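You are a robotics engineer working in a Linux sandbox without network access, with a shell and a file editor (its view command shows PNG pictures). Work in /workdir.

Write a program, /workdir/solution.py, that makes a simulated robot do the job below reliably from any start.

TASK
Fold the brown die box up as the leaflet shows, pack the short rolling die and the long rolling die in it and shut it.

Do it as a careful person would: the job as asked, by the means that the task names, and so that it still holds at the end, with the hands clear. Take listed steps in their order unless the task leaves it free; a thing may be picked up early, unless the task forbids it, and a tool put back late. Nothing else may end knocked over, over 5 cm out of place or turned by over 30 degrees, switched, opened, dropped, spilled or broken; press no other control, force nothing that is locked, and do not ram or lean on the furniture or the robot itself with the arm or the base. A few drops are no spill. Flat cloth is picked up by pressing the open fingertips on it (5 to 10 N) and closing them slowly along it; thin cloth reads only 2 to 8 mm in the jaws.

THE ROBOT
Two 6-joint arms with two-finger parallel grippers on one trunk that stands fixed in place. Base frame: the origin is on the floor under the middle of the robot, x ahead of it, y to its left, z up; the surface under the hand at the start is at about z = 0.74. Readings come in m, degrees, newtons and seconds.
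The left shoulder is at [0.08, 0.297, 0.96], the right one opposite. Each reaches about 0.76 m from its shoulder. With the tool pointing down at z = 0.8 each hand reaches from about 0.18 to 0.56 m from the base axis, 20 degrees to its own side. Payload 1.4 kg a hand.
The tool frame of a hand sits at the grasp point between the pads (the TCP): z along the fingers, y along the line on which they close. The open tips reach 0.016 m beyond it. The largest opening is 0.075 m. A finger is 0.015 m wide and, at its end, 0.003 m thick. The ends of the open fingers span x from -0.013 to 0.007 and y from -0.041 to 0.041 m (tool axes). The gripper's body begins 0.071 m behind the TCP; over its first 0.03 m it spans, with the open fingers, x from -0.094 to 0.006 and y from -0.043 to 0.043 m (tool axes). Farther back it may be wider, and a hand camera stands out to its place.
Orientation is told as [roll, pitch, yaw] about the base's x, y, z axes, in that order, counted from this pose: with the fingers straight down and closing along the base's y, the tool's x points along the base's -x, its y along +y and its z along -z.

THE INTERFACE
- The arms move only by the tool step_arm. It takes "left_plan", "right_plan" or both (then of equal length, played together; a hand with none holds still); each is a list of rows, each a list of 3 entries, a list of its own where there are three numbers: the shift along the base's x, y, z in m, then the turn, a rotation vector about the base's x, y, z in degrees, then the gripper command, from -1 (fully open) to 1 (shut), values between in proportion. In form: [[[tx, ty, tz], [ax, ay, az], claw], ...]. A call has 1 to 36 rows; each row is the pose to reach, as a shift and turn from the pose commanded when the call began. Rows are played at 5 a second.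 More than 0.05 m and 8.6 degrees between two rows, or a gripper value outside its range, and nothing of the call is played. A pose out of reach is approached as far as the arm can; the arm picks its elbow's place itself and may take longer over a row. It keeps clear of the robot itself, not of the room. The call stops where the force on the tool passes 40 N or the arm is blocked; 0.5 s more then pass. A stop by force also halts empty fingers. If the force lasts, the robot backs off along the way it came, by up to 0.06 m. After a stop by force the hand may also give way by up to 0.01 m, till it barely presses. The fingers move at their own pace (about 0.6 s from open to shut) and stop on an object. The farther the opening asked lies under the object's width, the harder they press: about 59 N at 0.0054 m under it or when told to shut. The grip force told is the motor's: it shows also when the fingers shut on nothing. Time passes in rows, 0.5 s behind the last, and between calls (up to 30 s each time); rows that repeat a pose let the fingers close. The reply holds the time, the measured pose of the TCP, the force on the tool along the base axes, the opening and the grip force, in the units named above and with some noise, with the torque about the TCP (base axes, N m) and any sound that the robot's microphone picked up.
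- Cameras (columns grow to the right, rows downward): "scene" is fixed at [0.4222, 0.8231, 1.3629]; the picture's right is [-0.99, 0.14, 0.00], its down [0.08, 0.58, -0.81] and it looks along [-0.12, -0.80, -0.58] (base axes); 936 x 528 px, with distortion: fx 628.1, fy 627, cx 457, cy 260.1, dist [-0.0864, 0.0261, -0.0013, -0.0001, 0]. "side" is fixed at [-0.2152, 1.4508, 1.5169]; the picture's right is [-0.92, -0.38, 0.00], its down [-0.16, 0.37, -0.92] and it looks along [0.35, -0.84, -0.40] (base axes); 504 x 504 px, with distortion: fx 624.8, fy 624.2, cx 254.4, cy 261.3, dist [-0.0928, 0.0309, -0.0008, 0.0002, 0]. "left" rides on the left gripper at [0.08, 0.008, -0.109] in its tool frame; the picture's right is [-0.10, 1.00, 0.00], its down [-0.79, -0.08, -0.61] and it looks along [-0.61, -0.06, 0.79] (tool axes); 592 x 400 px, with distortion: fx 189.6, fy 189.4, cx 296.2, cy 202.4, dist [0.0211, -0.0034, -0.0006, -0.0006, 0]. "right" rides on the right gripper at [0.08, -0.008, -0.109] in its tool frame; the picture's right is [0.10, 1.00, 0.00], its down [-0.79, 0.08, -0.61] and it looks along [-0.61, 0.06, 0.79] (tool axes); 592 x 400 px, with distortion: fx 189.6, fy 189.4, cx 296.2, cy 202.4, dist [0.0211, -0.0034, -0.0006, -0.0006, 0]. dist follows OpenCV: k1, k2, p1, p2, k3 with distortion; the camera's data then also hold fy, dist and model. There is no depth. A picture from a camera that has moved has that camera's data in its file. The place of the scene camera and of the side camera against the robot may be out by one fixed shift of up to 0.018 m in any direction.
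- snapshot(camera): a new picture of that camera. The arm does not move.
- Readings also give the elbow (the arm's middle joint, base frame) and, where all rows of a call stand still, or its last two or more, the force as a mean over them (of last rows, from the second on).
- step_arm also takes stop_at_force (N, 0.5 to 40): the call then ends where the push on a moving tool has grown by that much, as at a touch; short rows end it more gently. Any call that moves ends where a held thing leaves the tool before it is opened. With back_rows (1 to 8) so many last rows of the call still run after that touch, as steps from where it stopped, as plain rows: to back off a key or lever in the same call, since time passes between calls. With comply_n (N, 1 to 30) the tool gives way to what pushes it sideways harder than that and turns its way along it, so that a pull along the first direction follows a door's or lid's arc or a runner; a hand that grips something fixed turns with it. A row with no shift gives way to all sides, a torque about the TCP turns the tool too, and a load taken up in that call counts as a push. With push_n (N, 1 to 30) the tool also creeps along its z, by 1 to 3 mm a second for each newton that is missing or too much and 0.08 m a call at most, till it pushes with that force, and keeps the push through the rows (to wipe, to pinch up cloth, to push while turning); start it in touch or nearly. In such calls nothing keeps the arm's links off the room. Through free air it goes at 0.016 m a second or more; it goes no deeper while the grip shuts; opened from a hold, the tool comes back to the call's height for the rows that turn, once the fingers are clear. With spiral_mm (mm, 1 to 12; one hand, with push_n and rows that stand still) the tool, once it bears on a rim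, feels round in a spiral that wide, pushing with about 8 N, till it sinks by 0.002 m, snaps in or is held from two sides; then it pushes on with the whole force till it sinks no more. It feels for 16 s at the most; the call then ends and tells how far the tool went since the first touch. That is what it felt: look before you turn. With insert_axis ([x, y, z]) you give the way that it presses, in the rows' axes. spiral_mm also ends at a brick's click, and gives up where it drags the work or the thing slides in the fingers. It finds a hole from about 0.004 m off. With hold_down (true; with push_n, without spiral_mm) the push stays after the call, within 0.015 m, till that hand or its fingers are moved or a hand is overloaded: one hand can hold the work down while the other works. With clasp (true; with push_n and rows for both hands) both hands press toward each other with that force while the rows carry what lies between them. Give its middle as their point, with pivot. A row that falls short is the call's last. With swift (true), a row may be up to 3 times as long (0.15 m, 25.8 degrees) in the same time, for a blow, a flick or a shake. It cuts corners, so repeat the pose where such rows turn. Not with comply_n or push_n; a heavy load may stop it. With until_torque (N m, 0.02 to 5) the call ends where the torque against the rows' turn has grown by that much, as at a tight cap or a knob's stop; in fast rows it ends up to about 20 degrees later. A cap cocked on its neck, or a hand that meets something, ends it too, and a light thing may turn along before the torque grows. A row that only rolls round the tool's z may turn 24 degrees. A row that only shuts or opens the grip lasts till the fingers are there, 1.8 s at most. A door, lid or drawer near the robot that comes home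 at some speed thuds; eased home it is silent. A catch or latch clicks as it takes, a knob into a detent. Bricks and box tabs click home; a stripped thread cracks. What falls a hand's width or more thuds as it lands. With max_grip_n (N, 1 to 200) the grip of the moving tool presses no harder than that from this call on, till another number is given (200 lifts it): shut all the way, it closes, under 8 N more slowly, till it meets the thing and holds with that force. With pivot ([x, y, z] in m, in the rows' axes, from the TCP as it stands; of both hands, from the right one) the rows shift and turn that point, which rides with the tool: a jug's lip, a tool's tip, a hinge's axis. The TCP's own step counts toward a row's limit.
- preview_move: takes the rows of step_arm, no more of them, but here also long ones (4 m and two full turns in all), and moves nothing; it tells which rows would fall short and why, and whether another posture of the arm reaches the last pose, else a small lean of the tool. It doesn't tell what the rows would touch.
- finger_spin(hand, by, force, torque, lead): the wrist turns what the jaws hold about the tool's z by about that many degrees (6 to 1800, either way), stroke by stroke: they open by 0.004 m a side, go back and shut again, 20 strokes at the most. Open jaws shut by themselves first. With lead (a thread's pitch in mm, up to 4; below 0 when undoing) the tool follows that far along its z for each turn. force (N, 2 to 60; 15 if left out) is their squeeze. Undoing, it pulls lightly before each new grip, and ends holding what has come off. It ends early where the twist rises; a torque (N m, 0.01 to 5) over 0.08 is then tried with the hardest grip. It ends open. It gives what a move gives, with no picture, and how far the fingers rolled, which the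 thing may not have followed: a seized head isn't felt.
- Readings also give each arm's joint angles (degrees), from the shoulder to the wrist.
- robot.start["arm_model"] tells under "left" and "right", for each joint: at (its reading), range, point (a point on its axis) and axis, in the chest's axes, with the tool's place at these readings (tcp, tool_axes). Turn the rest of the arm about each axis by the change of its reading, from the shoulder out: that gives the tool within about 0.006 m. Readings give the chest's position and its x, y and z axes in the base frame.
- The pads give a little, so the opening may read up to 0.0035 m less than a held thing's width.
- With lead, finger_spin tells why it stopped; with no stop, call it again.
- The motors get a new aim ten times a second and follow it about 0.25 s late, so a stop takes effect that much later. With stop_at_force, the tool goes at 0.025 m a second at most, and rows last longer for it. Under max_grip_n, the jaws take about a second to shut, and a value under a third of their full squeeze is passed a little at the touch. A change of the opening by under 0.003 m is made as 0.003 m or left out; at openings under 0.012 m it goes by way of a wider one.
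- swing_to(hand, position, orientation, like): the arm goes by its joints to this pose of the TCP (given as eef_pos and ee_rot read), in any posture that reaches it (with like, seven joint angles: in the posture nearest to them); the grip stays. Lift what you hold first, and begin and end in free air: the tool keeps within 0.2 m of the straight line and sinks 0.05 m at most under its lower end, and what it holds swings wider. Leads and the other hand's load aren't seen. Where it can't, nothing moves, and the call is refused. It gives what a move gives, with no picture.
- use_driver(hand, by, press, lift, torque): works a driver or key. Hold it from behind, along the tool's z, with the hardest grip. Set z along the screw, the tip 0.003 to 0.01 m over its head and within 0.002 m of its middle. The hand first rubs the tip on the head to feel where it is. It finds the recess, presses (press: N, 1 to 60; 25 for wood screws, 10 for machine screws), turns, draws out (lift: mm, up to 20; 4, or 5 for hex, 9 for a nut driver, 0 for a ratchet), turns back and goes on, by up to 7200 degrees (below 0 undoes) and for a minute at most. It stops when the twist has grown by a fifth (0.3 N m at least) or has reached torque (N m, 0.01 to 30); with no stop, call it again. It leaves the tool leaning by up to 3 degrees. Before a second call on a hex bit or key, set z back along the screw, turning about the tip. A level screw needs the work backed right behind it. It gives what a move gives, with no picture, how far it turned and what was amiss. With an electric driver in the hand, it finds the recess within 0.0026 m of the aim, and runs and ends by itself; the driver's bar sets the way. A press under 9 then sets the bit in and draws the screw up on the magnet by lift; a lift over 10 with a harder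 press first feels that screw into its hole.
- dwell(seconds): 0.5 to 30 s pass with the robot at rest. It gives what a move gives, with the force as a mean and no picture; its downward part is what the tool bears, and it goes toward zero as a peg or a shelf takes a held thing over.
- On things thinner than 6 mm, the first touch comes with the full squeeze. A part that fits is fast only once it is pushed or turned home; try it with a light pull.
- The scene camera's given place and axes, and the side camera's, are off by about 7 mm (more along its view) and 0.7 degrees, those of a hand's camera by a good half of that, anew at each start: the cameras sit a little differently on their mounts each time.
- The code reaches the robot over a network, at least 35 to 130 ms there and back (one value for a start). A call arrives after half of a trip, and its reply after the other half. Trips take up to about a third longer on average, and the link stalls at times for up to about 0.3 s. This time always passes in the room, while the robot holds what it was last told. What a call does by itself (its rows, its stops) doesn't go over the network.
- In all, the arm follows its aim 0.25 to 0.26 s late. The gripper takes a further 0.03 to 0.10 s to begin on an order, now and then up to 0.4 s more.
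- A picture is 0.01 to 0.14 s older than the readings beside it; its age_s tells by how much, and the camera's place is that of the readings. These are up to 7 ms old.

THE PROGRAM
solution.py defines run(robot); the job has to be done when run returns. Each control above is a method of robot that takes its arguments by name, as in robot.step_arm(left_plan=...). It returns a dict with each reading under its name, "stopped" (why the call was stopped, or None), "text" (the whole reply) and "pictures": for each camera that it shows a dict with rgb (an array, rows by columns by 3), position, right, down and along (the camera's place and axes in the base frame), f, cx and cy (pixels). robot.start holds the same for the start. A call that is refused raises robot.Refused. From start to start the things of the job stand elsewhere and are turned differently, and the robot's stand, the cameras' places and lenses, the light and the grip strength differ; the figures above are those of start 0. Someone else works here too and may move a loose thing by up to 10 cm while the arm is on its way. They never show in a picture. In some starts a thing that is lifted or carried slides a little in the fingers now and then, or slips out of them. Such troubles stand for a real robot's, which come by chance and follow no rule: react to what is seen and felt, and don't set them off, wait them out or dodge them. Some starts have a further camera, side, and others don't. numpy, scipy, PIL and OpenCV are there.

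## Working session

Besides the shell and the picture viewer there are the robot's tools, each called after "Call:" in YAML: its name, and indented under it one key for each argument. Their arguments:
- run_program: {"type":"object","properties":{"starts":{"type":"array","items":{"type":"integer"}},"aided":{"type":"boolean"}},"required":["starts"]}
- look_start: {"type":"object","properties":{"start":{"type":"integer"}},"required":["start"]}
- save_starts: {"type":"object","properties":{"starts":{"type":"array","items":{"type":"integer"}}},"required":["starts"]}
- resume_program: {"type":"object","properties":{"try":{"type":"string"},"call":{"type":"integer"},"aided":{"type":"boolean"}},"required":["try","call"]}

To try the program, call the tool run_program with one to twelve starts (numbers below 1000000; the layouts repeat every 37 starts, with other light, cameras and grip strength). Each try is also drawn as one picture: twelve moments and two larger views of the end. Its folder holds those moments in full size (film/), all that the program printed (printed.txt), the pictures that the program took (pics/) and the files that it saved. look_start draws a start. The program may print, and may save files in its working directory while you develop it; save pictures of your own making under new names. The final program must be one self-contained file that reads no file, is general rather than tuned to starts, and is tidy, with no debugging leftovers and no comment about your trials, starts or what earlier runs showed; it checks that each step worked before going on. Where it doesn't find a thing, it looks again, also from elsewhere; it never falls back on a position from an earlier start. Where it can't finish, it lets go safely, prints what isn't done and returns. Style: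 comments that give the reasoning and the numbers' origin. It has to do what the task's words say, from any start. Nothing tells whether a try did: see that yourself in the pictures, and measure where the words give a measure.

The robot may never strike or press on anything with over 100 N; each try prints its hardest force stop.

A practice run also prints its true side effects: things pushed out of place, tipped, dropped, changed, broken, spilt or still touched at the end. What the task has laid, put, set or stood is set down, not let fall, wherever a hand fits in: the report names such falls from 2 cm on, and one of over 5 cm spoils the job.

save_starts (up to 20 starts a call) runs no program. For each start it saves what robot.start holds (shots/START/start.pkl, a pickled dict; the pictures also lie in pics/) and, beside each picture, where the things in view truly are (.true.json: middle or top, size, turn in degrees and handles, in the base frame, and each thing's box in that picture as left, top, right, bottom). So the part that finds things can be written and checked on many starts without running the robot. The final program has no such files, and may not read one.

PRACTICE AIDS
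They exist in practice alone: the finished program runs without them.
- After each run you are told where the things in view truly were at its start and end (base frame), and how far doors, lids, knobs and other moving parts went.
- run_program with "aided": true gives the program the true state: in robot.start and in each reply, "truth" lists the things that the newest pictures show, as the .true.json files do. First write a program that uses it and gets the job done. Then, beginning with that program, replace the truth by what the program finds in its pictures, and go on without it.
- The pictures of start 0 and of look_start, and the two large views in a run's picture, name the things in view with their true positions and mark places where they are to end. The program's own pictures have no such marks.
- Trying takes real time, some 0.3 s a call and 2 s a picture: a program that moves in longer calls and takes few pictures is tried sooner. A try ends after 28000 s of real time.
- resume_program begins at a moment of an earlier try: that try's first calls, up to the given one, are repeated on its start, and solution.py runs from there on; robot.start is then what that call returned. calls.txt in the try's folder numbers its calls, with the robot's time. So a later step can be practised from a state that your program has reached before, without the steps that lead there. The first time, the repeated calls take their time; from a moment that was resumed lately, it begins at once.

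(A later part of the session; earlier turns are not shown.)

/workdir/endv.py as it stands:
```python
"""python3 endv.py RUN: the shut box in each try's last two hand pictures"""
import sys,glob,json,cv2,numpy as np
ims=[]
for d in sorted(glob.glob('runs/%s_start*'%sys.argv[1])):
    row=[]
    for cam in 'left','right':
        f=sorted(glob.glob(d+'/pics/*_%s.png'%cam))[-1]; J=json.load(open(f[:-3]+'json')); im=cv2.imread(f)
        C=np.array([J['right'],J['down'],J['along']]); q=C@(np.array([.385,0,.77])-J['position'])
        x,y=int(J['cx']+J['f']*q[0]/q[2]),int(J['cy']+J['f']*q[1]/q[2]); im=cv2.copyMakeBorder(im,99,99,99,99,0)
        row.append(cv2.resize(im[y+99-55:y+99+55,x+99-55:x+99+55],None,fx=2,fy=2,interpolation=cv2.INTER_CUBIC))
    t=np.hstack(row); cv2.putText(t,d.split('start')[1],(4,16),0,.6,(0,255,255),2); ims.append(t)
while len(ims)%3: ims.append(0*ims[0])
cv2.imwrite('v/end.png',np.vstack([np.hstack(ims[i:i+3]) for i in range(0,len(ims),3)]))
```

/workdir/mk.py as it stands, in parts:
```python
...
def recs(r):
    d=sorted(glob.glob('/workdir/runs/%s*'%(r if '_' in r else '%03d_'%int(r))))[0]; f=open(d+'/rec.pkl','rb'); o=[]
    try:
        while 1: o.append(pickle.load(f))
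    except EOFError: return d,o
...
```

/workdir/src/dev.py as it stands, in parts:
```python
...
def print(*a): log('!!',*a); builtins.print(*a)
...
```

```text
truly, at the end (base frame, m): brown die box middle [0.383, 0.001, 0.741], turned -1.0 degrees; short rolling die middle [0.398, 0.028, 0.751], turned 178.0 degrees; brown die box inside top [0.383, 0.003, 0.743], turned -1.0 degrees; long rolling die middle [0.391, -0.015, 0.751], turned -180.0 degrees; brown die box left back ear middle [0.337, 0.056, 0.768], turned to 89.5 degrees (shut 90.0, open 0.0); brown die box wall top middle [0.382, -0.052, 0.795], turned to 79.6 degrees (shut 90.0, open 0.0); brown die box left front ear middle [0.334, -0.051, 0.768], turned to 89.6 degrees (shut 90.0, open 0.0); brown die box back wall middle [0.384, 0.059, 0.768], turned to 87.7 degrees (shut 90.0, open 0.0); brown die box front wall middle [0.381, -0.056, 0.768], turned to 89.6 degrees (shut 90.0, open 0.0); brown die box inner wall middle [0.382, -0.048, 0.769], turned to 99.5 degrees (shut 90.0, open 0.0); brown die box lid flap middle [0.382, -0.044, 0.77], turned to 85.9 degrees (shut 90.0, open 0.0); brown die box right back ear middle [0.431, 0.054, 0.768], turned to 89.5 degrees (shut 90.0, open 0.0); brown die box right front ear middle [0.429, -0.053, 0.768], turned to 89.6 degrees (shut 90.0, open 0.0); brown die box left lid wing middle [0.311, 0.008, 0.774], turned to 89.9 degrees (shut 90.0, open 0.0); brown die box lid middle [0.383, 0.008, 0.793], turned to 93.9 degrees (shut 90.0, open 0.0); brown die box left side middle [0.306, 0.003, 0.768], turned to 89.6 degrees (shut 90.0, open 0.0)
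truly, parts that move: brown die box right front ear turns from 90 (shut) to 0 (open) degrees: -0 at the start, -11 to 153.6 on the way, 89.6 at the end; brown die box inner wall turns from 90 (shut) to 0 (open) degrees: -0 at the start, -6.1 to 111.3 on the way, 99.5 at the end; brown die box wall top turns from 90 (shut) to 0 (open) degrees: -0 at the start, -0 to 100.2 on the way, 79.6 at the end; brown die box front wall turns from 90 (shut) to 0 (open) degrees: -0 at the start, -0 to 91.2 on the way, 89.6 at the end; brown die box right side turns from 90 (shut) to 0 (open) degrees: -0 at the start, -0 to 140 on the way, 89.1 at the end; brown die box left front ear turns from 90 (shut) to 0 (open) degrees: -0 at the start, -9 to 154.9 on the way, 89.6 at the end; brown die box right back ear turns from 90 (shut) to 0 (open) degrees: 0 at the start, -11 to 153.5 on the way, 89.5 at the end; brown die box left side turns from 90 (shut) to 0 (open) degrees: -0 at the start, -0 to 139 on the way, 89.6 at the end
The box is folded, packed and shut.

start 176: the program ran to its end; ended at 978 s after 397 calls; force stops 0; side effects: none; picture: runs/067_start176/film.png
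truly, at the start (base frame, m): brown die box middle [0.47, 0.061, 0.741], turned -84.0 degrees; short rolling die middle [0.606, 0.418, 0.748], turned -149.0 degrees; brown die box inside top [0.472, 0.061, 0.743], turned -84.0 degrees; long rolling die middle [0.576, -0.157, 0.748], turned 111.0 degrees; brown die box left front ear middle [0.376, 0.154, 0.741], turned to -0.0 degrees (shut 90.0, open 0.0); brown die box left side middle [0.458, 0.163, 0.741], turned to -0.0 degrees (shut 90.0, open 0.0); brown die box wall top middle [0.358, 0.048, 0.741], turned to -0.0 degrees (shut 90.0, open 0.0); brown die box front wall middle [0.387, 0.051, 0.741], turned to -0.0 degrees (shut 90.0, open 0.0); brown die box inner wall middle [0.328, 0.045, 0.741], turned to -0.0 degrees (shut 90.0, open 0.0); brown die box left back ear middle [0.541, 0.172, 0.741], turned to 0.0 degrees (shut 90.0, open 0.0); brown die box back wall middle [0.553, 0.07, 0.741], turned to -0.0 degrees (shut 90.0, open 0.0); brown die box right front ear middle [0.399, -0.051, 0.741], turned to -0.0 degrees (shut 90.0, open 0.0); brown die box right side middle [0.481, -0.042, 0.741], turned to -0.0 degrees (shut 90.0, open 0.0); brown die box left lid wing middle [0.623, 0.169, 0.741], turned to 0.0 degrees (shut 90.0, open 0.0); brown die box lid middle [0.63, 0.079, 0.741], turned to -0.0 degrees (shut 90.0, open 0.0); brown die box right back ear middle [0.563, -0.032, 0.741], turned to 0.0 degrees (shut 90.0, open 0.0)
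truly, at the end (base frame, m): brown die box middle [0.385, 0.001, 0.741], turned 1.0 degrees; short rolling die middle [0.406, 0.025, 0.751], turned -179.0 degrees; brown die box inside top [0.385, 0.003, 0.743], turned 1.0 degrees; long rolling die middle [0.395, -0.016, 0.751], turned -179.0 degrees; brown die box left back ear middle [0.337, 0.054, 0.768], turned to 89.5 degrees (shut 90.0, open 0.0); brown die box wall top middle [0.385, -0.052, 0.795], turned to 80.5 degrees (shut 90.0, open 0.0); brown die box left front ear middle [0.338, -0.053, 0.768], turned to 89.6 degrees (shut 90.0, open 0.0); brown die box back wall middle [0.384, 0.059, 0.768], turned to 87.6 degrees (shut 90.0, open 0.0); brown die box front wall middle [0.386, -0.056, 0.768], turned to 89.5 degrees (shut 90.0, open 0.0); brown die box inner wall middle [0.385, -0.048, 0.769], turned to 98.6 degrees (shut 90.0, open 0.0); brown die box lid flap middle [0.385, -0.044, 0.772], turned to 87.1 degrees (shut 90.0, open 0.0); brown die box right back ear middle [0.432, 0.055, 0.768], turned to 89.5 degrees (shut 90.0, open 0.0); brown die box right front ear middle [0.433, -0.052, 0.768], turned to 89.6 degrees (shut 90.0, open 0.0); brown die box left lid wing middle [0.313, 0.005, 0.775], turned to 90.0 degrees (shut 90.0, open 0.0); brown die box lid middle [0.385, 0.008, 0.794], turned to 92.7 degrees (shut 90.0, open 0.0); brown die box left side middle [0.308, 0.0, 0.768], turned to 89.4 degrees (shut 90.0, open 0.0)
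truly, parts that move: brown die box left front ear turns from 90 (shut) to 0 (open) degrees: -0 at the start, -7.6 to 153.2 on the way, 89.6 at the end; brown die box left side turns from 90 (shut) to 0 (open) degrees: -0 at the start, -0 to 138.4 on the way, 89.4 at the end; brown die box wall top turns from 90 (shut) to 0 (open) degrees: -0 at the start, -0 to 101.1 on the way, 80.5 at the end; brown die box front wall turns from 90 (shut) to 0 (open) degrees: -0 at the start, -0 to 91.2 on the way, 89.5 at the end; brown die box inner wall turns from 90 (shut) to 0 (open) degrees: -0 at the start, -6.5 to 111.2 on the way, 98.6 at the end; brown die box left back ear turns from 90 (shut) to 0 (open) degrees: 0 at the start, -7.6 to 150.1 on the way, 89.5 at the end; brown die box back wall turns from 90 (shut) to 0 (open) degrees: -0 at the start, -0.6 to 90.5 on the way, 87.6 at the end; brown die box right front ear turns from 90 (shut) to 0 (open) degrees: -0 at the start, -10.4 to 154.6 on the way, 89.6 at the end
The box is folded, packed and shut.

start 177: the program ran to its end; ended at 953 s after 414 calls; force stops 0; side effects: none; picture: runs/067_start177/film.png
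truly, at the start (base frame, m): brown die box middle [0.478, 0.135, 0.741], turned -99.0 degrees; short rolling die middle [0.418, 0.341, 0.748], turned -133.0 degrees; brown die box inside top [0.479, 0.135, 0.743], turned -99.0 degrees; long rolling die middle [0.34, -0.191, 0.748], turned -137.0 degrees; brown die box inner wall middle [0.337, 0.158, 0.741], turned to -0.0 degrees (shut 90.0, open 0.0); brown die box wall top middle [0.366, 0.153, 0.741], turned to -0.0 degrees (shut 90.0, open 0.0); brown die box left front ear middle [0.412, 0.25, 0.741], turned to -0.0 degrees (shut 90.0, open 0.0); brown die box front wall middle [0.395, 0.148, 0.741], turned to -0.0 degrees (shut 90.0, open 0.0); brown die box right front ear middle [0.38, 0.047, 0.741], turned to -0.0 degrees (shut 90.0, open 0.0); brown die box left side middle [0.494, 0.237, 0.741], turned to -0.0 degrees (shut 90.0, open 0.0); brown die box right side middle [0.461, 0.033, 0.741], turned to -0.0 degrees (shut 90.0, open 0.0); brown die box left back ear middle [0.575, 0.224, 0.741], turned to 0.0 degrees (shut 90.0, open 0.0); brown die box back wall middle [0.56, 0.122, 0.741], turned to -0.0 degrees (shut 90.0, open 0.0); brown die box right back ear middle [0.543, 0.02, 0.741], turned to 0.0 degrees (shut 90.0, open 0.0); brown die box left lid wing middle [0.654, 0.199, 0.741], turned to 0.0 degrees (shut 90.0, open 0.0); brown die box lid middle [0.637, 0.11, 0.741], turned to -0.0 degrees (shut 90.0, open 0.0)
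truly, at the end (base frame, m): brown die box middle [0.386, -0.003, 0.741], turned -1.0 degrees; short rolling die middle [0.405, 0.021, 0.751], turned 178.0 degrees; brown die box inside top [0.386, -0.001, 0.743], turned -1.0 degrees; long rolling die middle [0.395, -0.019, 0.751], turned -180.0 degrees; brown die box left back ear middle [0.34, 0.052, 0.768], turned to 89.7 degrees (shut 90.0, open 0.0); brown die box wall top middle [0.385, -0.056, 0.795], turned to 83.5 degrees (shut 90.0, open 0.0); brown die box left front ear middle [0.338, -0.055, 0.768], turned to 89.6 degrees (shut 90.0, open 0.0); brown die box back wall middle [0.388, 0.055, 0.768], turned to 87.7 degrees (shut 90.0, open 0.0); brown die box front wall middle [0.385, -0.059, 0.768], turned to 89.5 degrees (shut 90.0, open 0.0); brown die box inner wall middle [0.385, -0.052, 0.769], turned to 95.7 degrees (shut 90.0, open 0.0); brown die box lid flap middle [0.385, -0.048, 0.769], turned to 85.7 degrees (shut 90.0, open 0.0); brown die box right back ear middle [0.435, 0.05, 0.768], turned to 89.5 degrees (shut 90.0, open 0.0); brown die box right front ear middle [0.432, -0.057, 0.768], turned to 89.6 degrees (shut 90.0, open 0.0); brown die box left lid wing middle [0.314, 0.004, 0.774], turned to 89.6 degrees (shut 90.0, open 0.0); brown die box lid middle [0.386, 0.004, 0.793], turned to 94.1 degrees (shut 90.0, open 0.0); brown die box left side middle [0.31, -0.001, 0.768], turned to 89.6 degrees (shut 90.0, open 0.0)
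truly, parts that move: brown die box inner wall turns from 90 (shut) to 0 (open) degrees: -0 at the start, -4.9 to 111.5 on the way, 95.7 at the end; brown die box wall top turns from 90 (shut) to 0 (open) degrees: -0 at the start, -0 to 98.1 on the way, 83.5 at the end; brown die box left front ear turns from 90 (shut) to 0 (open) degrees: -0 at the start, -8.6 to 154.2 on the way, 89.6 at the end; brown die box front wall turns from 90 (shut) to 0 (open) degrees: -0 at the start, -0 to 91.3 on the way, 89.5 at the end; brown die box right front ear turns from 90 (shut) to 0 (open) degrees: -0 at the start, -9.6 to 155.4 on the way, 89.6 at the end; brown die box left side turns from 90 (shut) to 0 (open) degrees: -0 at the start, -0 to 138.8 on the way, 89.6 at the end; brown die box right side turns from 90 (shut) to 0 (open) degrees: -0 at the start, -0 to 139.3 on the way, 90 at the end; brown die box left back ear turns from 90 (shut) to 0 (open) degrees: 0 at the start, -8.6 to 152.6 on the way, 89.7 at the end
Could not pack the short die: the left hand holds 0.0 mm, not 28.
The box is folded, packed and shut.

start 178: the program ran to its end; ended at 964 s after 407 calls; force stops 0; side effects: none; picture: runs/067_start178/film.png
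truly, at the start (base frame, m): brown die box middle [0.418, 0.135, 0.741], turned -14.0 degrees; short rolling die middle [0.292, 0.312, 0.748], turned -109.0 degrees; brown die box inside top [0.418, 0.136, 0.743], turned -14.0 degrees; long rolling die middle [0.464, -0.184, 0.748], turned 163.0 degrees; brown die box left back ear middle [0.337, 0.239, 0.741], turned to 0.0 degrees (shut 90.0, open 0.0); brown die box left lid wing middle [0.368, 0.315, 0.741], turned to 0.0 degrees (shut 90.0, open 0.0); brown die box back wall middle [0.438, 0.216, 0.741], turned to -0.0 degrees (shut 90.0, open 0.0); brown die box lid middle [0.456, 0.291, 0.741], turned to -0.0 degrees (shut 90.0, open 0.0); brown die box left side middle [0.318, 0.159, 0.741], turned to -0.0 degrees (shut 90.0, open 0.0); brown die box lid flap middle [0.473, 0.363, 0.741], turned to -0.0 degrees (shut 90.0, open 0.0); brown die box right lid wing middle [0.545, 0.272, 0.741], turned to 0.0 degrees (shut 90.0, open 0.0); brown die box right back ear middle [0.538, 0.191, 0.741], turned to 0.0 degrees (shut 90.0, open 0.0); brown die box left front ear middle [0.298, 0.079, 0.741], turned to -0.0 degrees (shut 90.0, open 0.0); brown die box front wall middle [0.398, 0.054, 0.741], turned to -0.0 degrees (shut 90.0, open 0.0); brown die box right side middle [0.518, 0.11, 0.741], turned to -0.0 degrees (shut 90.0, open 0.0); brown die box wall top middle [0.391, 0.025, 0.741], turned to -0.0 degrees (shut 90.0, open 0.0)
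truly, at the end (base frame, m): brown die box middle [0.387, -0.008, 0.741], turned 1.0 degrees; short rolling die middle [0.403, 0.025, 0.751], turned -177.0 degrees; brown die box inside top [0.387, -0.006, 0.743], turned 1.0 degrees; long rolling die middle [0.4, -0.022, 0.751], turned -179.0 degrees; brown die box wall top middle [0.388, -0.061, 0.795], turned to 82.0 degrees (shut 90.0, open 0.0); brown die box left front ear middle [0.341, -0.062, 0.768], turned to 89.6 degrees (shut 90.0, open 0.0); brown die box front wall middle [0.388, -0.064, 0.768], turned to 89.5 degrees (shut 90.0, open 0.0); brown die box left back ear middle [0.338, 0.045, 0.768], turned to 89.6 degrees (shut 90.0, open 0.0); brown die box inner wall middle [0.388, -0.057, 0.769], turned to 97.1 degrees (shut 90.0, open 0.0); brown die box back wall middle [0.386, 0.05, 0.768], turned to 87.7 degrees (shut 90.0, open 0.0); brown die box lid flap middle [0.388, -0.053, 0.769], turned to 85.9 degrees (shut 90.0, open 0.0); brown die box right front ear middle [0.436, -0.06, 0.768], turned to 89.6 degrees (shut 90.0, open 0.0); brown die box right back ear middle [0.433, 0.047, 0.768], turned to 89.5 degrees (shut 90.0, open 0.0); brown die box left side middle [0.31, -0.009, 0.768], turned to 89.6 degrees (shut 90.0, open 0.0); brown die box left lid wing middle [0.315, -0.004, 0.774], turned to 89.1 degrees (shut 90.0, open 0.0); brown die box lid middle [0.387, 0.0, 0.793], turned to 93.9 degrees (shut 90.0, open 0.0)
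truly, parts that move: brown die box left back ear turns from 90 (shut) to 0 (open) degrees: 0 at the start, -10.2 to 153.8 on the way, 89.6 at the end; brown die box left lid wing turns from 90 (shut) to 0 (open) degrees: 0 at the start, 0 to 150.8 on the way, 89.1 at the end; brown die box back wall turns from 90 (shut) to 0 (open) degrees: -0 at the start, -0.5 to 90.5 on the way, 87.7 at the end; brown die box lid turns from 90 (shut) to 0 (open) degrees: -0 at the start, -1.6 to 93.9 on the way, 93.9 at the end; brown die box left side turns from 90 (shut) to 0 (open) degrees: -0 at the start, -0 to 139.6 on the way, 89.6 at the end; brown die box lid flap turns from 90 (shut) to 0 (open) degrees: -0 at the start, -13.9 to 115.9 on the way, 85.9 at the end; brown die box right lid wing turns from 90 (shut) to 0 (open) degrees: 0 at the start, 0 to 151.7 on the way, 89.8 at the end; brown die box right back ear turns from 90 (shut) to 0 (open) degrees: 0 at the start, -8.3 to 152.2 on the way, 89.5 at the end
The box is folded, packed and shut.

start 179: the program ran to its end; ended at 980 s after 405 calls; force stops 0; side effects: none; picture: runs/067_start179/film.png
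truly, at the start (base frame, m): brown die box middle [0.363, 0.276, 0.741], turned 3.0 degrees; short rolling die middle [0.205, 0.41, 0.748], turned -43.0 degrees; brown die box inside top [0.363, 0.277, 0.743], turned 3.0 degrees; long rolling die middle [0.33, -0.037, 0.748], turned 23.0 degrees; brown die box inner wall middle [0.37, 0.133, 0.741], turned to -0.0 degrees (shut 90.0, open 0.0); brown die box left front ear middle [0.264, 0.188, 0.741], turned to -0.0 degrees (shut 90.0, open 0.0); brown die box wall top middle [0.369, 0.163, 0.741], turned to -0.0 degrees (shut 90.0, open 0.0); brown die box left side middle [0.26, 0.27, 0.741], turned to -0.0 degrees (shut 90.0, open 0.0); brown die box left back ear middle [0.256, 0.353, 0.741], turned to 0.0 degrees (shut 90.0, open 0.0); brown die box front wall middle [0.367, 0.192, 0.741], turned to -0.0 degrees (shut 90.0, open 0.0); brown die box back wall middle [0.359, 0.359, 0.741], turned to -0.0 degrees (shut 90.0, open 0.0); brown die box left lid wing middle [0.264, 0.435, 0.741], turned to 0.0 degrees (shut 90.0, open 0.0); brown die box lid middle [0.355, 0.437, 0.741], turned to -0.0 degrees (shut 90.0, open 0.0); brown die box right side middle [0.466, 0.281, 0.741], turned to -0.0 degrees (shut 90.0, open 0.0); brown die box right back ear middle [0.462, 0.363, 0.741], turned to 0.0 degrees (shut 90.0, open 0.0); brown die box right front ear middle [0.47, 0.198, 0.741], turned to -0.0 degrees (shut 90.0, open 0.0)
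truly, at the end (base frame, m): brown die box middle [0.383, -0.008, 0.741], turned 2.0 degrees; short rolling die middle [0.397, 0.028, 0.751], turned -2.0 degrees; brown die box inside top [0.383, -0.007, 0.743], turned 2.0 degrees; long rolling die middle [0.385, -0.022, 0.751], turned 1.0 degrees; brown die box left front ear middle [0.338, -0.063, 0.768], turned to 89.6 degrees (shut 90.0, open 0.0); brown die box wall top middle [0.385, -0.062, 0.795], turned to 84.3 degrees (shut 90.0, open 0.0); brown die box front wall middle [0.385, -0.065, 0.768], turned to 89.5 degrees (shut 90.0, open 0.0); brown die box left back ear middle [0.334, 0.043, 0.768], turned to 89.5 degrees (shut 90.0, open 0.0); brown die box inner wall middle [0.385, -0.058, 0.769], turned to 94.9 degrees (shut 90.0, open 0.0); brown die box lid flap middle [0.385, -0.054, 0.769], turned to 85.6 degrees (shut 90.0, open 0.0); brown die box back wall middle [0.381, 0.049, 0.768], turned to 87.7 degrees (shut 90.0, open 0.0); brown die box right front ear middle [0.432, -0.06, 0.768], turned to 89.6 degrees (shut 90.0, open 0.0); brown die box right back ear middle [0.428, 0.047, 0.768], turned to 89.5 degrees (shut 90.0, open 0.0); brown die box left side middle [0.306, -0.011, 0.768], turned to 89.7 degrees (shut 90.0, open 0.0); brown die box left lid wing middle [0.311, -0.006, 0.774], turned to 90.2 degrees (shut 90.0, open 0.0); brown die box lid middle [0.383, -0.001, 0.793], turned to 94.2 degrees (shut 90.0, open 0.0)
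truly, parts that move: brown die box inner wall turns from 90 (shut) to 0 (open) degrees: -0 at the start, -5.4 to 110.5 on the way, 94.9 at the end; brown die box left front ear turns from 90 (shut) to 0 (open) degrees: -0 at the start, -9.9 to 151.8 on the way, 89.6 at the end; brown die box wall top turns from 90 (shut) to 0 (open) degrees: -0 at the start, -0 to 109.7 on the way, 84.3 at the end; brown die box left side turns from 90 (shut) to 0 (open) degrees: -0 at the start, -0 to 139.4 on the way, 89.7 at the end; brown die box left back ear turns from 90 (shut) to 0 (open) degrees: 0 at the start, -9.8 to 156.9 on the way, 89.5 at the end; brown die box front wall turns from 90 (shut) to 0 (open) degrees: -0 at the start, -0.1 to 91.4 on the way, 89.5 at the end; brown die box back wall turns from 90 (shut) to 0 (open) degrees: -0 at the start, -0.4 to 90.5 on the way, 87.7 at the end; brown die box left lid wing turns from 90 (shut) to 0 (open) degrees: 0 at the start, 0 to 152.1 on the way, 90.2 at the end
The box is folded, packed and shut.

start 180: the program ran to its end; ended at 955 s after 406 calls; force stops 0; side effects: none; picture: runs/067_start180/film.png
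truly, at the start (base frame, m): brown die box middle [0.405, -0.054, 0.741], turned -18.0 degrees; short rolling die middle [0.283, 0.232, 0.748], turned 125.0 degrees; brown die box inside top [0.405, -0.052, 0.743], turned -18.0 degrees; long rolling die middle [0.245, -0.245, 0.748], turned -51.0 degrees; brown die box left back ear middle [0.332, 0.057, 0.741], turned to 0.0 degrees (shut 90.0, open 0.0); brown die box left front ear middle [0.281, -0.1, 0.741], turned to -0.0 degrees (shut 90.0, open 0.0); brown die box inner wall middle [0.36, -0.189, 0.741], turned to -0.0 degrees (shut 90.0, open 0.0); brown die box wall top middle [0.37, -0.161, 0.741], turned to -0.0 degrees (shut 90.0, open 0.0); brown die box front wall middle [0.379, -0.133, 0.741], turned to -0.0 degrees (shut 90.0, open 0.0); brown die box left side middle [0.306, -0.022, 0.741], turned to -0.0 degrees (shut 90.0, open 0.0); brown die box left lid wing middle [0.369, 0.13, 0.741], turned to 0.0 degrees (shut 90.0, open 0.0); brown die box back wall middle [0.43, 0.026, 0.741], turned to -0.0 degrees (shut 90.0, open 0.0); brown die box right front ear middle [0.477, -0.164, 0.741], turned to -0.0 degrees (shut 90.0, open 0.0); brown die box lid middle [0.454, 0.1, 0.741], turned to -0.0 degrees (shut 90.0, open 0.0); brown die box right side middle [0.503, -0.085, 0.741], turned to -0.0 degrees (shut 90.0, open 0.0); brown die box lid flap middle [0.477, 0.17, 0.741], turned to -0.0 degrees (shut 90.0, open 0.0)
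truly, at the end (base frame, m): brown die box middle [0.383, -0.004, 0.741], turned -2.0 degrees; short rolling die middle [0.401, 0.023, 0.751], turned 177.0 degrees; brown die box inside top [0.383, -0.002, 0.743], turned -2.0 degrees; long rolling die middle [0.389, -0.018, 0.751], turned 0.0 degrees; brown die box wall top middle [0.381, -0.057, 0.795], turned to 88.4 degrees (shut 90.0, open 0.0); brown die box left front ear middle [0.334, -0.055, 0.768], turned to 89.6 degrees (shut 90.0, open 0.0); brown die box left back ear middle [0.337, 0.051, 0.768], turned to 89.5 degrees (shut 90.0, open 0.0); brown die box front wall middle [0.381, -0.06, 0.768], turned to 89.5 degrees (shut 90.0, open 0.0); brown die box back wall middle [0.385, 0.054, 0.768], turned to 87.6 degrees (shut 90.0, open 0.0); brown die box inner wall middle [0.381, -0.053, 0.768], turned to 90.8 degrees (shut 90.0, open 0.0); brown die box lid flap middle [0.381, -0.049, 0.771], turned to 86.8 degrees (shut 90.0, open 0.0); brown die box right front ear middle [0.428, -0.059, 0.768], turned to 89.6 degrees (shut 90.0, open 0.0); brown die box right back ear middle [0.432, 0.048, 0.768], turned to 89.5 degrees (shut 90.0, open 0.0); brown die box left lid wing middle [0.311, 0.003, 0.775], turned to 90.5 degrees (shut 90.0, open 0.0); brown die box lid middle [0.383, 0.003, 0.794], turned to 92.9 degrees (shut 90.0, open 0.0); brown die box left side middle [0.306, -0.001, 0.768], turned to 89.7 degrees (shut 90.0, open 0.0)
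truly, parts that move: brown die box left back ear turns from 90 (shut) to 0 (open) degrees: 0 at the start, -9.1 to 149.2 on the way, 89.5 at the end; brown die box left front ear turns from 90 (shut) to 0 (open) degrees: -0 at the start, -9.2 to 154 on the way, 89.6 at the end; brown die box inner wall turns from 90 (shut) to 0 (open) degrees: -0 at the start, -4.3 to 110.5 on the way, 90.8 at the end; brown die box wall top turns from 90 (shut) to 0 (open) degrees: -0 at the start, -0 to 112.9 on the way, 88.4 at the end; brown die box front wall turns from 90 (shut) to 0 (open) degrees: -0 at the start, -0.1 to 90.6 on the way, 89.5 at the end; brown die box left side turns from 90 (shut) to 0 (open) degrees: -0 at the start, -0 to 139.1 on the way, 89.7 at the end; brown die box left lid wing turns from 90 (shut) to 0 (open) degrees: 0 at the start, 0 to 152.7 on the way, 90.5 at the end; brown die box back wall turns from 90 (shut) to 0 (open) degrees: -0 at the start, -0.5 to 90.5 on the way, 87.6 at the end
The box is folded, packed and shut.

start 181: the program ran to its end; ended at 998 s after 427 calls; force stops 0; side effects: none; picture: runs/067_start181/film.png
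truly, at the start (base frame, m): brown die box middle [0.354, 0.157, 0.741], turned -82.0 degrees; short rolling die middle [0.464, 0.402, 0.748], turned -13.0 degrees; brown die box inside top [0.356, 0.157, 0.743], turned -82.0 degrees; long rolling die middle [0.536, -0.195, 0.748], turned 56.0 degrees; brown die box left side middle [0.34, 0.259, 0.741], turned to -0.0 degrees (shut 90.0, open 0.0); brown die box left front ear middle [0.258, 0.248, 0.741], turned to -0.0 degrees (shut 90.0, open 0.0); brown die box left back ear middle [0.422, 0.27, 0.741], turned to 0.0 degrees (shut 90.0, open 0.0); brown die box front wall middle [0.272, 0.145, 0.741], turned to -0.0 degrees (shut 90.0, open 0.0); brown die box back wall middle [0.437, 0.168, 0.741], turned to -0.0 degrees (shut 90.0, open 0.0); brown die box wall top middle [0.242, 0.141, 0.741], turned to -0.0 degrees (shut 90.0, open 0.0); brown die box left lid wing middle [0.504, 0.269, 0.741], turned to 0.0 degrees (shut 90.0, open 0.0); brown die box inner wall middle [0.213, 0.137, 0.741], turned to -0.0 degrees (shut 90.0, open 0.0); brown die box lid middle [0.514, 0.179, 0.741], turned to -0.0 degrees (shut 90.0, open 0.0); brown die box right side middle [0.368, 0.054, 0.741], turned to -0.0 degrees (shut 90.0, open 0.0); brown die box right front ear middle [0.286, 0.043, 0.741], turned to -0.0 degrees (shut 90.0, open 0.0); brown die box right back ear middle [0.45, 0.066, 0.741], turned to 0.0 degrees (shut 90.0, open 0.0)
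truly, at the end (base frame, m): brown die box middle [0.385, -0.002, 0.741], turned 0.0 degrees; short rolling die middle [0.408, 0.022, 0.751], turned -4.0 degrees; brown die box inside top [0.385, 0.0, 0.743], turned 0.0 degrees; long rolling die middle [0.4, -0.02, 0.751], turned 0.0 degrees; brown die box wall top middle [0.385, -0.056, 0.795], turned to 80.0 degrees (shut 90.0, open 0.0); brown die box left front ear middle [0.338, -0.055, 0.768], turned to 89.6 degrees (shut 90.0, open 0.0); brown die box left back ear middle [0.338, 0.052, 0.768], turned to 89.5 degrees (shut 90.0, open 0.0); brown die box front wall middle [0.385, -0.059, 0.768], turned to 89.6 degrees (shut 90.0, open 0.0); brown die box inner wall middle [0.385, -0.052, 0.769], turned to 99.1 degrees (shut 90.0, open 0.0); brown die box back wall middle [0.385, 0.055, 0.768], turned to 87.8 degrees (shut 90.0, open 0.0); brown die box lid flap middle [0.385, -0.047, 0.766], turned to 83.9 degrees (shut 90.0, open 0.0); brown die box right front ear middle [0.432, -0.056, 0.768], turned to 89.6 degrees (shut 90.0, open 0.0); brown die box right back ear middle [0.433, 0.051, 0.768], turned to 89.5 degrees (shut 90.0, open 0.0); brown die box left side middle [0.309, -0.002, 0.768], turned to 89.9 degrees (shut 90.0, open 0.0); brown die box left lid wing middle [0.313, 0.004, 0.772], turned to 89.3 degrees (shut 90.0, open 0.0); brown die box lid middle [0.385, 0.005, 0.791], turned to 95.9 degrees (shut 90.0, open 0.0)
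truly, parts that move: brown die box left side turns from 90 (shut) to 0 (open) degrees: -0 at the start, -0 to 137.6 on the way, 89.9 at the end; brown die box left front ear turns from 90 (shut) to 0 (open) degrees: -0 at the start, -6.1 to 153.1 on the way, 89.6 at the end; brown die box left back ear turns from 90 (shut) to 0 (open) degrees: 0 at the start, -6.1 to 151.4 on the way, 89.5 at the end; brown die box front wall turns from 90 (shut) to 0 (open) degrees: -0 at the start, -0 to 90.4 on the way, 89.6 at the end; brown die box back wall turns from 90 (shut) to 0 (open) degrees: -0 at the start, -0.6 to 90.5 on the way, 87.8 at the end; brown die box wall top turns from 90 (shut) to 0 (open) degrees: -0 at the start, -0 to 97.1 on the way, 80 at the end; brown die box left lid wing turns from 90 (shut) to 0 (open) degrees: 0 at the start, 0 to 150.9 on the way, 89.3 at the end; brown die box inner wall turns from 90 (shut) to 0 (open) degrees: -0 at the start, -0.6 to 111.9 on the way, 99.1 at the end
The box is folded, packed and shut.

start 182: the program ran to its end; ended at 1036 s after 447 calls; force stops 1, the hardest at 40 N; side effects: none; picture: runs/067_start182/film.png
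truly, at the start (base frame, m): brown die box middle [0.447, 0.03, 0.741], turned -69.0 degrees; short rolling die middle [0.465, 0.269, 0.748], turned -84.0 degrees; brown die box inside top [0.449, 0.03, 0.743], turned -69.0 degrees; long rolling die middle [0.49, -0.237, 0.748], turned 39.0 degrees; brown die box left side middle [0.41, 0.126, 0.741], turned to -0.0 degrees (shut 90.0, open 0.0); brown die box left front ear middle [0.333, 0.096, 0.741], turned to -0.0 degrees (shut 90.0, open 0.0)
truly, at the end (base frame, m): brown die box middle [0.382, -0.004, 0.741], turned 1.0 degrees; short rolling die middle [0.4, 0.021, 0.751], turned -2.0 degrees; brown die box inside top [0.382, -0.002, 0.743], turned 1.0 degrees; long rolling die middle [0.396, -0.018, 0.751], turned 2.0 degrees; brown die box wall top middle [0.382, -0.058, 0.794], turned to 89.6 degrees (shut 90.0, open 0.0); brown die box left front ear middle [0.335, -0.058, 0.768], turned to 89.6 degrees (shut 90.0, open 0.0); brown die box front wall middle [0.382, -0.061, 0.768], turned to 89.5 degrees (shut 90.0, open 0.0); brown die box left back ear middle [0.334, 0.049, 0.768], turned to 89.5 degrees (shut 90.0, open 0.0); brown die box inner wall middle [0.382, -0.054, 0.768], turned to 89.7 degrees (shut 90.0, open 0.0); brown die box lid flap middle [0.382, -0.049, 0.77], turned to 86.1 degrees (shut 90.0, open 0.0); brown die box back wall middle [0.381, 0.054, 0.768], turned to 87.7 degrees (shut 90.0, open 0.0); brown die box right front ear middle [0.43, -0.057, 0.768], turned to 89.6 degrees (shut 90.0, open 0.0); brown die box right back ear middle [0.428, 0.05, 0.768], turned to 89.5 degrees (shut 90.0, open 0.0); brown die box left side middle [0.305, -0.005, 0.768], turned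 to 89.5 degrees (shut 90.0, open 0.0); brown die box left lid wing middle [0.31, 0.0, 0.774], turned to 89.8 degrees (shut 90.0, open 0.0); brown die box lid middle [0.382, 0.003, 0.793], turned to 93.6 degrees (shut 90.0, open 0.0)
truly, parts that move: brown die box left side turns from 90 (shut) to 0 (open) degrees: -0 at the start, -0 to 138.3 on the way, 89.5 at the end; brown die box left front ear turns from 90 (shut) to 0 (open) degrees: -0 at the start, -7.5 to 150.8 on the way, 89.6 at the end; brown die box left back ear turns from 90 (shut) to 0 (open) degrees: 0 at the start, -7.5 to 151.7 on the way, 89.5 at the end; brown die box right front ear turns from 90 (shut) to 0 (open) degrees: -0 at the start, -8.9 to 152.3 on the way, 89.6 at the end; brown die box left lid wing turns from 90 (shut) to 0 (open) degrees: 0 at the start, 0 to 151.7 on the way, 89.8 at the end; brown die box inner wall turns from 90 (shut) to 0 (open) degrees: -0 at the start, -5.1 to 111.5 on the way, 89.7 at the end; brown die box wall top turns from 90 (shut) to 0 (open) degrees: -0 at the start, -0 to 112.3 on the way, 89.6 at the end; brown die box front wall turns from 90 (shut) to 0 (open) degrees: -0 at the start, -0.1 to 91.8 on the way, 89.5 at the end
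Could not raise and lock the front wall: stopped in row 2 (right hand): the force on the tool passed its limit at 40 N (the readings are from after the stop); the commanded pose is now the measured one.
Could not pack the long die: the right hand holds 0.0 mm, not 28.
The box is folded, packed and shut.

start 183: the program ran to its end; ended at 947 s after 389 calls; force stops 0; side effects: none; picture: runs/067_start183/film.png
truly, at the start (base frame, m): brown die box middle [0.398, -0.016, 0.741], turned 106.0 degrees; short rolling die middle [0.451, 0.183, 0.748], turned 50.0 degrees; brown die box inside top [0.397, -0.016, 0.743], turned 106.0 degrees; long rolling die middle [0.424, -0.394, 0.748], turned 35.0 degrees; brown die box right side middle [0.371, 0.084, 0.741], turned to -0.0 degrees (shut 90.0, open 0.0); brown die box left lid wing middle [0.265, -0.147, 0.741], turned to 0.0 degrees (shut 90.0, open 0.0); brown die box right front ear middle [0.45, 0.106, 0.741], turned to -0.0 degrees (shut 90.0, open 0.0); brown die box right back ear middle [0.291, 0.061, 0.741], turned to 0.0 degrees (shut 90.0, open 0.0)
truly, at the end (base frame, m): brown die box middle [0.383, -0.003, 0.741], turned 0.0 degrees; short rolling die middle [0.404, 0.022, 0.751], turned 1.0 degrees; brown die box inside top [0.383, -0.001, 0.743], turned 0.0 degrees; long rolling die middle [0.395, -0.02, 0.751], turned 1.0 degrees; brown die box wall top middle [0.383, -0.057, 0.795], turned to 84.4 degrees (shut 90.0, open 0.0); brown die box left front ear middle [0.335, -0.056, 0.768], turned to 89.6 degrees (shut 90.0, open 0.0); brown die box left back ear middle [0.335, 0.05, 0.768], turned to 89.6 degrees (shut 90.0, open 0.0); brown die box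 front wall middle [0.383, -0.06, 0.768], turned to 89.5 degrees (shut 90.0, open 0.0); brown die box back wall middle [0.383, 0.055, 0.768], turned to 87.7 degrees (shut 90.0, open 0.0); brown die box inner wall middle [0.383, -0.053, 0.769], turned to 94.7 degrees (shut 90.0, open 0.0); brown die box lid flap middle [0.383, -0.048, 0.77], turned to 86.0 degrees (shut 90.0, open 0.0); brown die box right front ear middle [0.43, -0.056, 0.768], turned to 89.6 degrees (shut 90.0, open 0.0); brown die box right back ear middle [0.43, 0.051, 0.768], turned to 89.5 degrees (shut 90.0, open 0.0); brown die box left lid wing middle [0.31, 0.002, 0.774], turned to 89.2 degrees (shut 90.0, open 0.0); brown die box left side middle [0.306, -0.003, 0.768], turned to 89.5 degrees (shut 90.0, open 0.0); brown die box lid middle [0.383, 0.004, 0.793], turned to 93.8 degrees (shut 90.0, open 0.0)
truly, parts that move: brown die box right side turns from 90 (shut) to 0 (open) degrees: -0 at the start, -0 to 140.1 on the way, 89.7 at the end; brown die box left lid wing turns from 90 (shut) to 0 (open) degrees: 0 at the start, 0 to 150.7 on the way, 89.2 at the end; brown die box right front ear turns from 90 (shut) to 0 (open) degrees: -0 at the start, -11.3 to 156.7 on the way, 89.6 at the end; brown die box right back ear turns from 90 (shut) to 0 (open) degrees: 0 at the start, -11.3 to 151.9 on the way, 89.5 at the end; brown die box left back ear turns from 90 (shut) to 0 (open) degrees: 0 at the start, -11.5 to 153.8 on the way, 89.6 at the end; brown die box left side turns from 90 (shut) to 0 (open) degrees: -0 at the start, -0 to 140.2 on the way, 89.5 at the end; brown die box lid flap turns from 90 (shut) to 0 (open) degrees: -0 at the start, -12.5 to 112.7 on the way, 86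 at the end; brown die box lid turns from 90 (shut) to 0 (open) degrees: -0 at the start, -0.8 to 93.8 on the way, 93.8 at the end
The box is folded, packed and shut.

start 184: the program ran to its end; ended at 993 s after 422 calls; force stops 1, the hardest at 40 N; side effects: none; picture: runs/067_start184/film.png
truly, at the start (base frame, m): brown die box middle [0.436, 0.047, 0.741], turned -80.0 degrees; short rolling die middle [0.457, 0.256, 0.748], turned 60.0 degrees; brown die box inside top [0.437, 0.047, 0.743], turned -80.0 degrees; long rolling die middle [0.464, -0.294, 0.748], turned -10.0 degrees; brown die box left side middle [0.417, 0.148, 0.741], turned to -0.0 degrees (shut 90.0, open 0.0); brown die box left front ear middle [0.336, 0.133, 0.741], turned to -0.0 degrees (shut 90.0, open 0.0)
truly, at the end (base frame, m): brown die box middle [0.381, -0.003, 0.741], turned 2.0 degrees; short rolling die middle [0.403, 0.022, 0.751], turned -3.0 degrees; long rolling die middle [0.395, -0.017, 0.751], turned 0.0 degrees; brown die box wall top middle [0.383, -0.057, 0.795], turned to 78.9 degrees (shut 90.0, open 0.0); brown die box left front ear middle [0.336, -0.059, 0.768], turned to 89.6 degrees (shut 90.0, open 0.0); brown die box left back ear middle [0.331, 0.048, 0.768], turned to 89.8 degrees (shut 90.0, open 0.0); brown die box front wall middle [0.383, -0.06, 0.768], turned to 89.6 degrees (shut 90.0, open 0.0); brown die box back wall middle [0.378, 0.054, 0.768], turned to 87.7 degrees (shut 90.0, open 0.0); brown die box inner wall middle [0.383, -0.053, 0.77], turned to 100.2 degrees (shut 90.0, open 0.0); brown die box lid flap middle [0.383, -0.049, 0.769], turned to 85.6 degrees (shut 90.0, open 0.0); brown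 die box right front ear middle [0.43, -0.055, 0.768], turned to 89.6 degrees (shut 90.0, open 0.0); brown die box left side middle [0.304, -0.007, 0.768], turned to 89.6 degrees (shut 90.0, open 0.0); brown die box left lid wing middle [0.308, -0.002, 0.774], turned to 89.3 degrees (shut 90.0, open 0.0); brown die box lid middle [0.38, 0.004, 0.793], turned to 94.2 degrees (shut 90.0, open 0.0); brown die box right lid wing middle [0.452, 0.005, 0.774], turned to 90.2 degrees (shut 90.0, open 0.0)
truly, parts that move: brown die box left side turns from 90 (shut) to 0 (open) degrees: -0 at the start, -0 to 137.8 on the way, 89.6 at the end; brown die box left front ear turns from 90 (shut) to 0 (open) degrees: -0 at the start, -6.5 to 155.5 on the way, 89.6 at the end; brown die box left back ear turns from 90 (shut) to 0 (open) degrees: 0 at the start, -6.5 to 151.7 on the way, 89.8 at the end; brown die box right front ear turns from 90 (shut) to 0 (open) degrees: -0 at the start, -10.8 to 157.4 on the way, 89.6 at the end; brown die box front wall turns from 90 (shut) to 0 (open) degrees: -0 at the start, -0.1 to 91.4 on the way, 89.6 at the end; brown die box wall top turns from 90 (shut) to 0 (open) degrees: -0 at the start, -0 to 97.4 on the way, 78.9 at the end; brown die box inner wall turns from 90 (shut) to 0 (open) degrees: -0 at the start, -2.2 to 111.1 on the way, 100.2 at the end; brown die box right side turns from 90 (shut) to 0 (open) degrees: -0 at the start, -0 to 139.9 on the way, 89.6 at the end
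Could not raise and lock the front wall: stopped in row 2 (right hand): the force on the tool passed its limit at 40 N (the readings are from after the stop); the commanded pose is now the measured one.
The box is folded, packed and shut.
```

```bash
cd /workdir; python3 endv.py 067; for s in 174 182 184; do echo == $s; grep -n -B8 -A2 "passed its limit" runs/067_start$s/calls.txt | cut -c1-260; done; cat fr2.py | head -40
```

```text
== 174
== 182
== 184
import glob,sys,pickle,re,numpy as np,mk
for d in sorted(x for g in sys.argv[1:] for x in glob.glob('runs/'+g+'*')):
    f=open(d+'/rec.pkl','rb'); o=[]
    try:
        while 1: o.append(pickle.load(f))
    except EOFError: pass
    out=[d[5:].replace('start','')]; A=lambda e,k:e['th']['brown die box '+k]['now']
    for e in o:
        t=e['tag']
        if t.startswith('raise_front') and t[-2:] in('45','46','52','53'):
            r=e['r']; out.append('|%s g%.1f %.0fN %.0f/%.0f/%.0f%s%s'%(t[-2:],1000*r['right_finger_gap'],r['right_gripper_force'],A(e,'front wall'),A(e,'wall top'),A(e,'inner wall'),' z%.0f'%r['right_wrist_force'][2] if t[-2:]=='53' else '',' C' if 'click' in str(r.get('heard')) else ''))
    print(*out[:9])
```

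View /workdir/v/end.png

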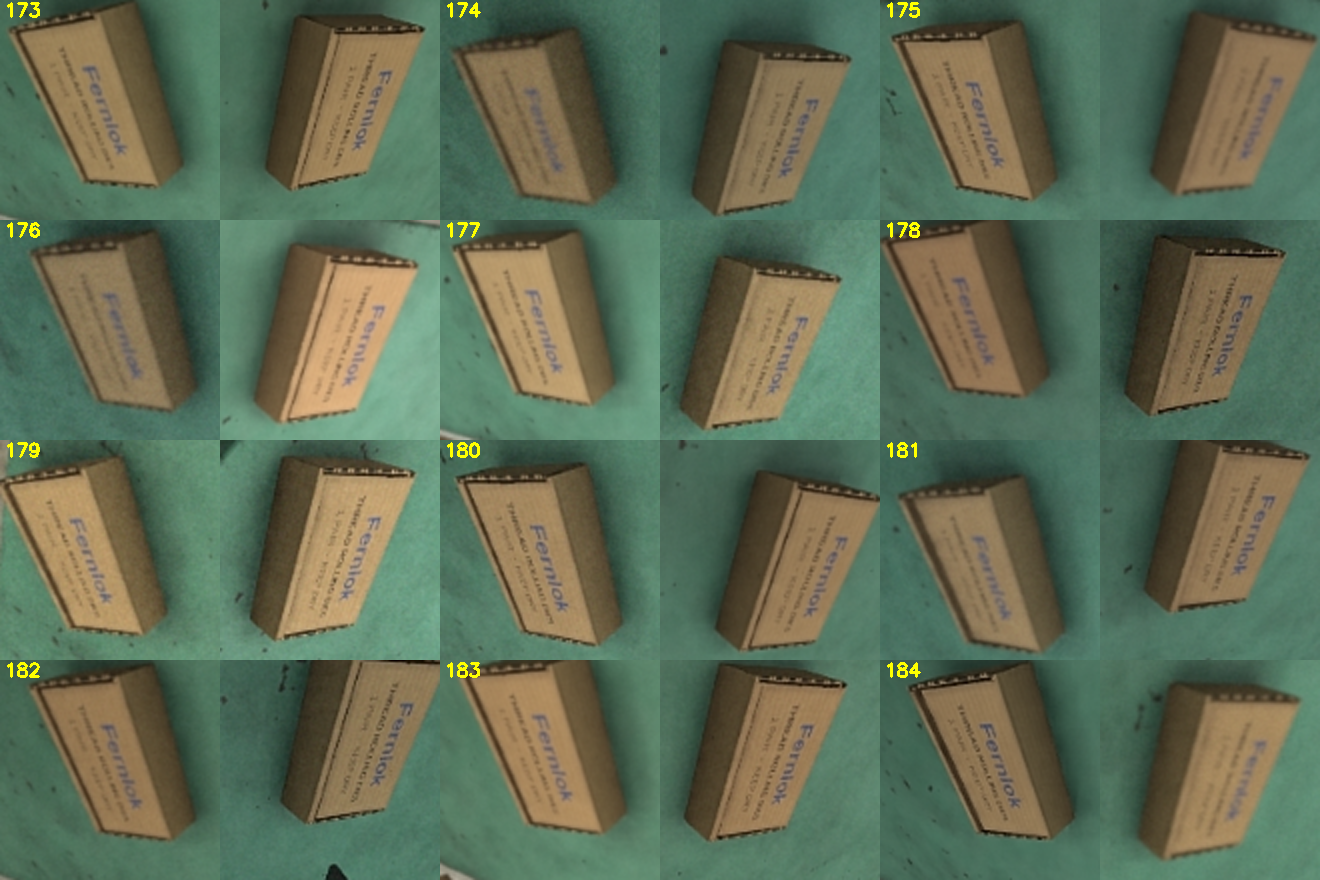

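```bash
cd /workdir && cat > jam.py <<'EOF'
import glob,sys,pickle,re,numpy as np,mk
for d in sorted(x for g in sys.argv[1:] for x in glob.glob('runs/'+g+'*')):
    try: _,o=mk.recs(d[5:])
    except Exception: continue
    out=[d[5:].replace('start','')]; A=lambda e,k:e['th']['brown die box '+k]['now']; k=0
    for i,e in enumerate(o):
        t=e['tag']
        if t.startswith('roll_front'):
            r=e['r']
            if t[-2:]=='27':
                p=[x for x in o[:i] if x['tag'].startswith('curl')][-1] if any(x['tag'].startswith('curl') for x in o[:i]) else o[i-1]
                out.append('\n   '*(k>0)+'pre S%.0f,%.0f E%.0f,%.0f T%.0f I%.0f'%(A(p,'left side'),A(p,'right side'),A(p,'left front ear'),A(p,'right front ear'),A(p,'wall top'),A(p,'inner wall'))); k+=1
            out.append('|%s S%.0f E%.0f,%.0f %.1f/%.0f/%.0f z%.0f'%(t[-2:],A(e,'left side')/2+A(e,'right side')/2,A(e,'left front ear'),A(e,'right front ear'),A(e,'front wall'),A(e,'wall top'),A(e,'inner wall'),r['right_wrist_force'][2]))
    if k: print(*[x for x in out if not x.startswith('|35')])
EOF
python3 jam.py 066 060 061 | cut -c1-230; sed -n 1,3p runs/067_start174/calls.txt | cut -c1-200; grep -n -i "stop" runs/067_start174/calls.txt | head -3 | cut -c1-200
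```

```text
066_135 pre S80,82 E91,92 T59 I-0 |27 S81 E101,98 91.2/53/-0 z2 |29 S90 E90,90 87.6/88/49 z1
066_136 pre S81,83 E89,90 T57 I1 |27 S82 E99,97 91.1/51/1 z2 |29 S89 E89,89 87.4/86/49 z2
066_137 pre S80,82 E88,89 T63 I0 |27 S81 E99,96 89.4/58/0 z1 |29 S89 E90,90 87.7/93/35 z3
066_138 pre S80,83 E85,90 T64 I0 |27 S81 E101,97 90.1/58/1 z3 |29 S90 E92,92 90.2/98/31 z4
066_139 pre S79,83 E90,91 T60 I0 |27 S81 E100,97 90.8/54/0 z3 |29 S90 E91,91 89.4/98/32 z4
066_140 pre S80,82 E91,90 T58 I-1 |27 S82 E100,102 91.6/52/-1 z5 |29 S84 E102,102 91.5/53/42 z15 |34 S84 E102,102 91.4/54/43 z15 |34 S85 E100,100 91.2/46/61 z19 |34 S89 E89,89 87.3/86/50 z-0 
   pre S80,82 E91,90 T58 I-1 |27 S83 E96,98 91.0/53/30 z3 |29 S89 E89,89 87.6/86/48 z2
066_141 pre S81,82 E87,82 T59 I0 |27 S81 E94,94 87.8/54/0 z3 |29 S90 E89,89 87.4/89/45 z2
066_143 pre S80,83 E89,89 T55 I0 |27 S81 E94,92 88.0/50/0 z2 |29 S90 E90,90 88.2/96/38 z2
066_144 pre S79,83 E89,90 T64 I-1 |27 S81 E104,100 91.4/59/-1 z2 |29 S89 E89,89 87.4/89/41 z4
066_145 pre S78,83 E90,90 T66 I5 |27 S80 E90,90 80.9/54/11 z-3 
   pre S78,83 E90,90 T66 I5 |27 S81 E104,98 91.3/54/11 z4 |29 S85 E104,97 91.2/54/46 z14 |34 S85 E104,97 91.0/56/46 z14 |34 S90 E90,90 88.3/96/43 z3 |34 S90 E90,90 88.3/96/42 z2 |34 S90 E90,90 88.3/96/42 z1 |34 S90 E90,90 88.3/96/
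066_146 pre S80,83 E89,90 T65 I-1 |27 S82 E102,99 90.8/60/-1 z2 |29 S87 E104,102 91.0/66/31 z16 |34 S87 E104,102 91.0/68/31 z14 |34 S88 E102,100 90.8/63/46 z11 |34 S90 E90,90 89.2/98/49 z7 |34 S90 E90,90 89.3/97/46 z1 |34 S90 E90,
1 3.7 s step_arm
2 3.8 s snapshot
3 3.9 s snapshot
```

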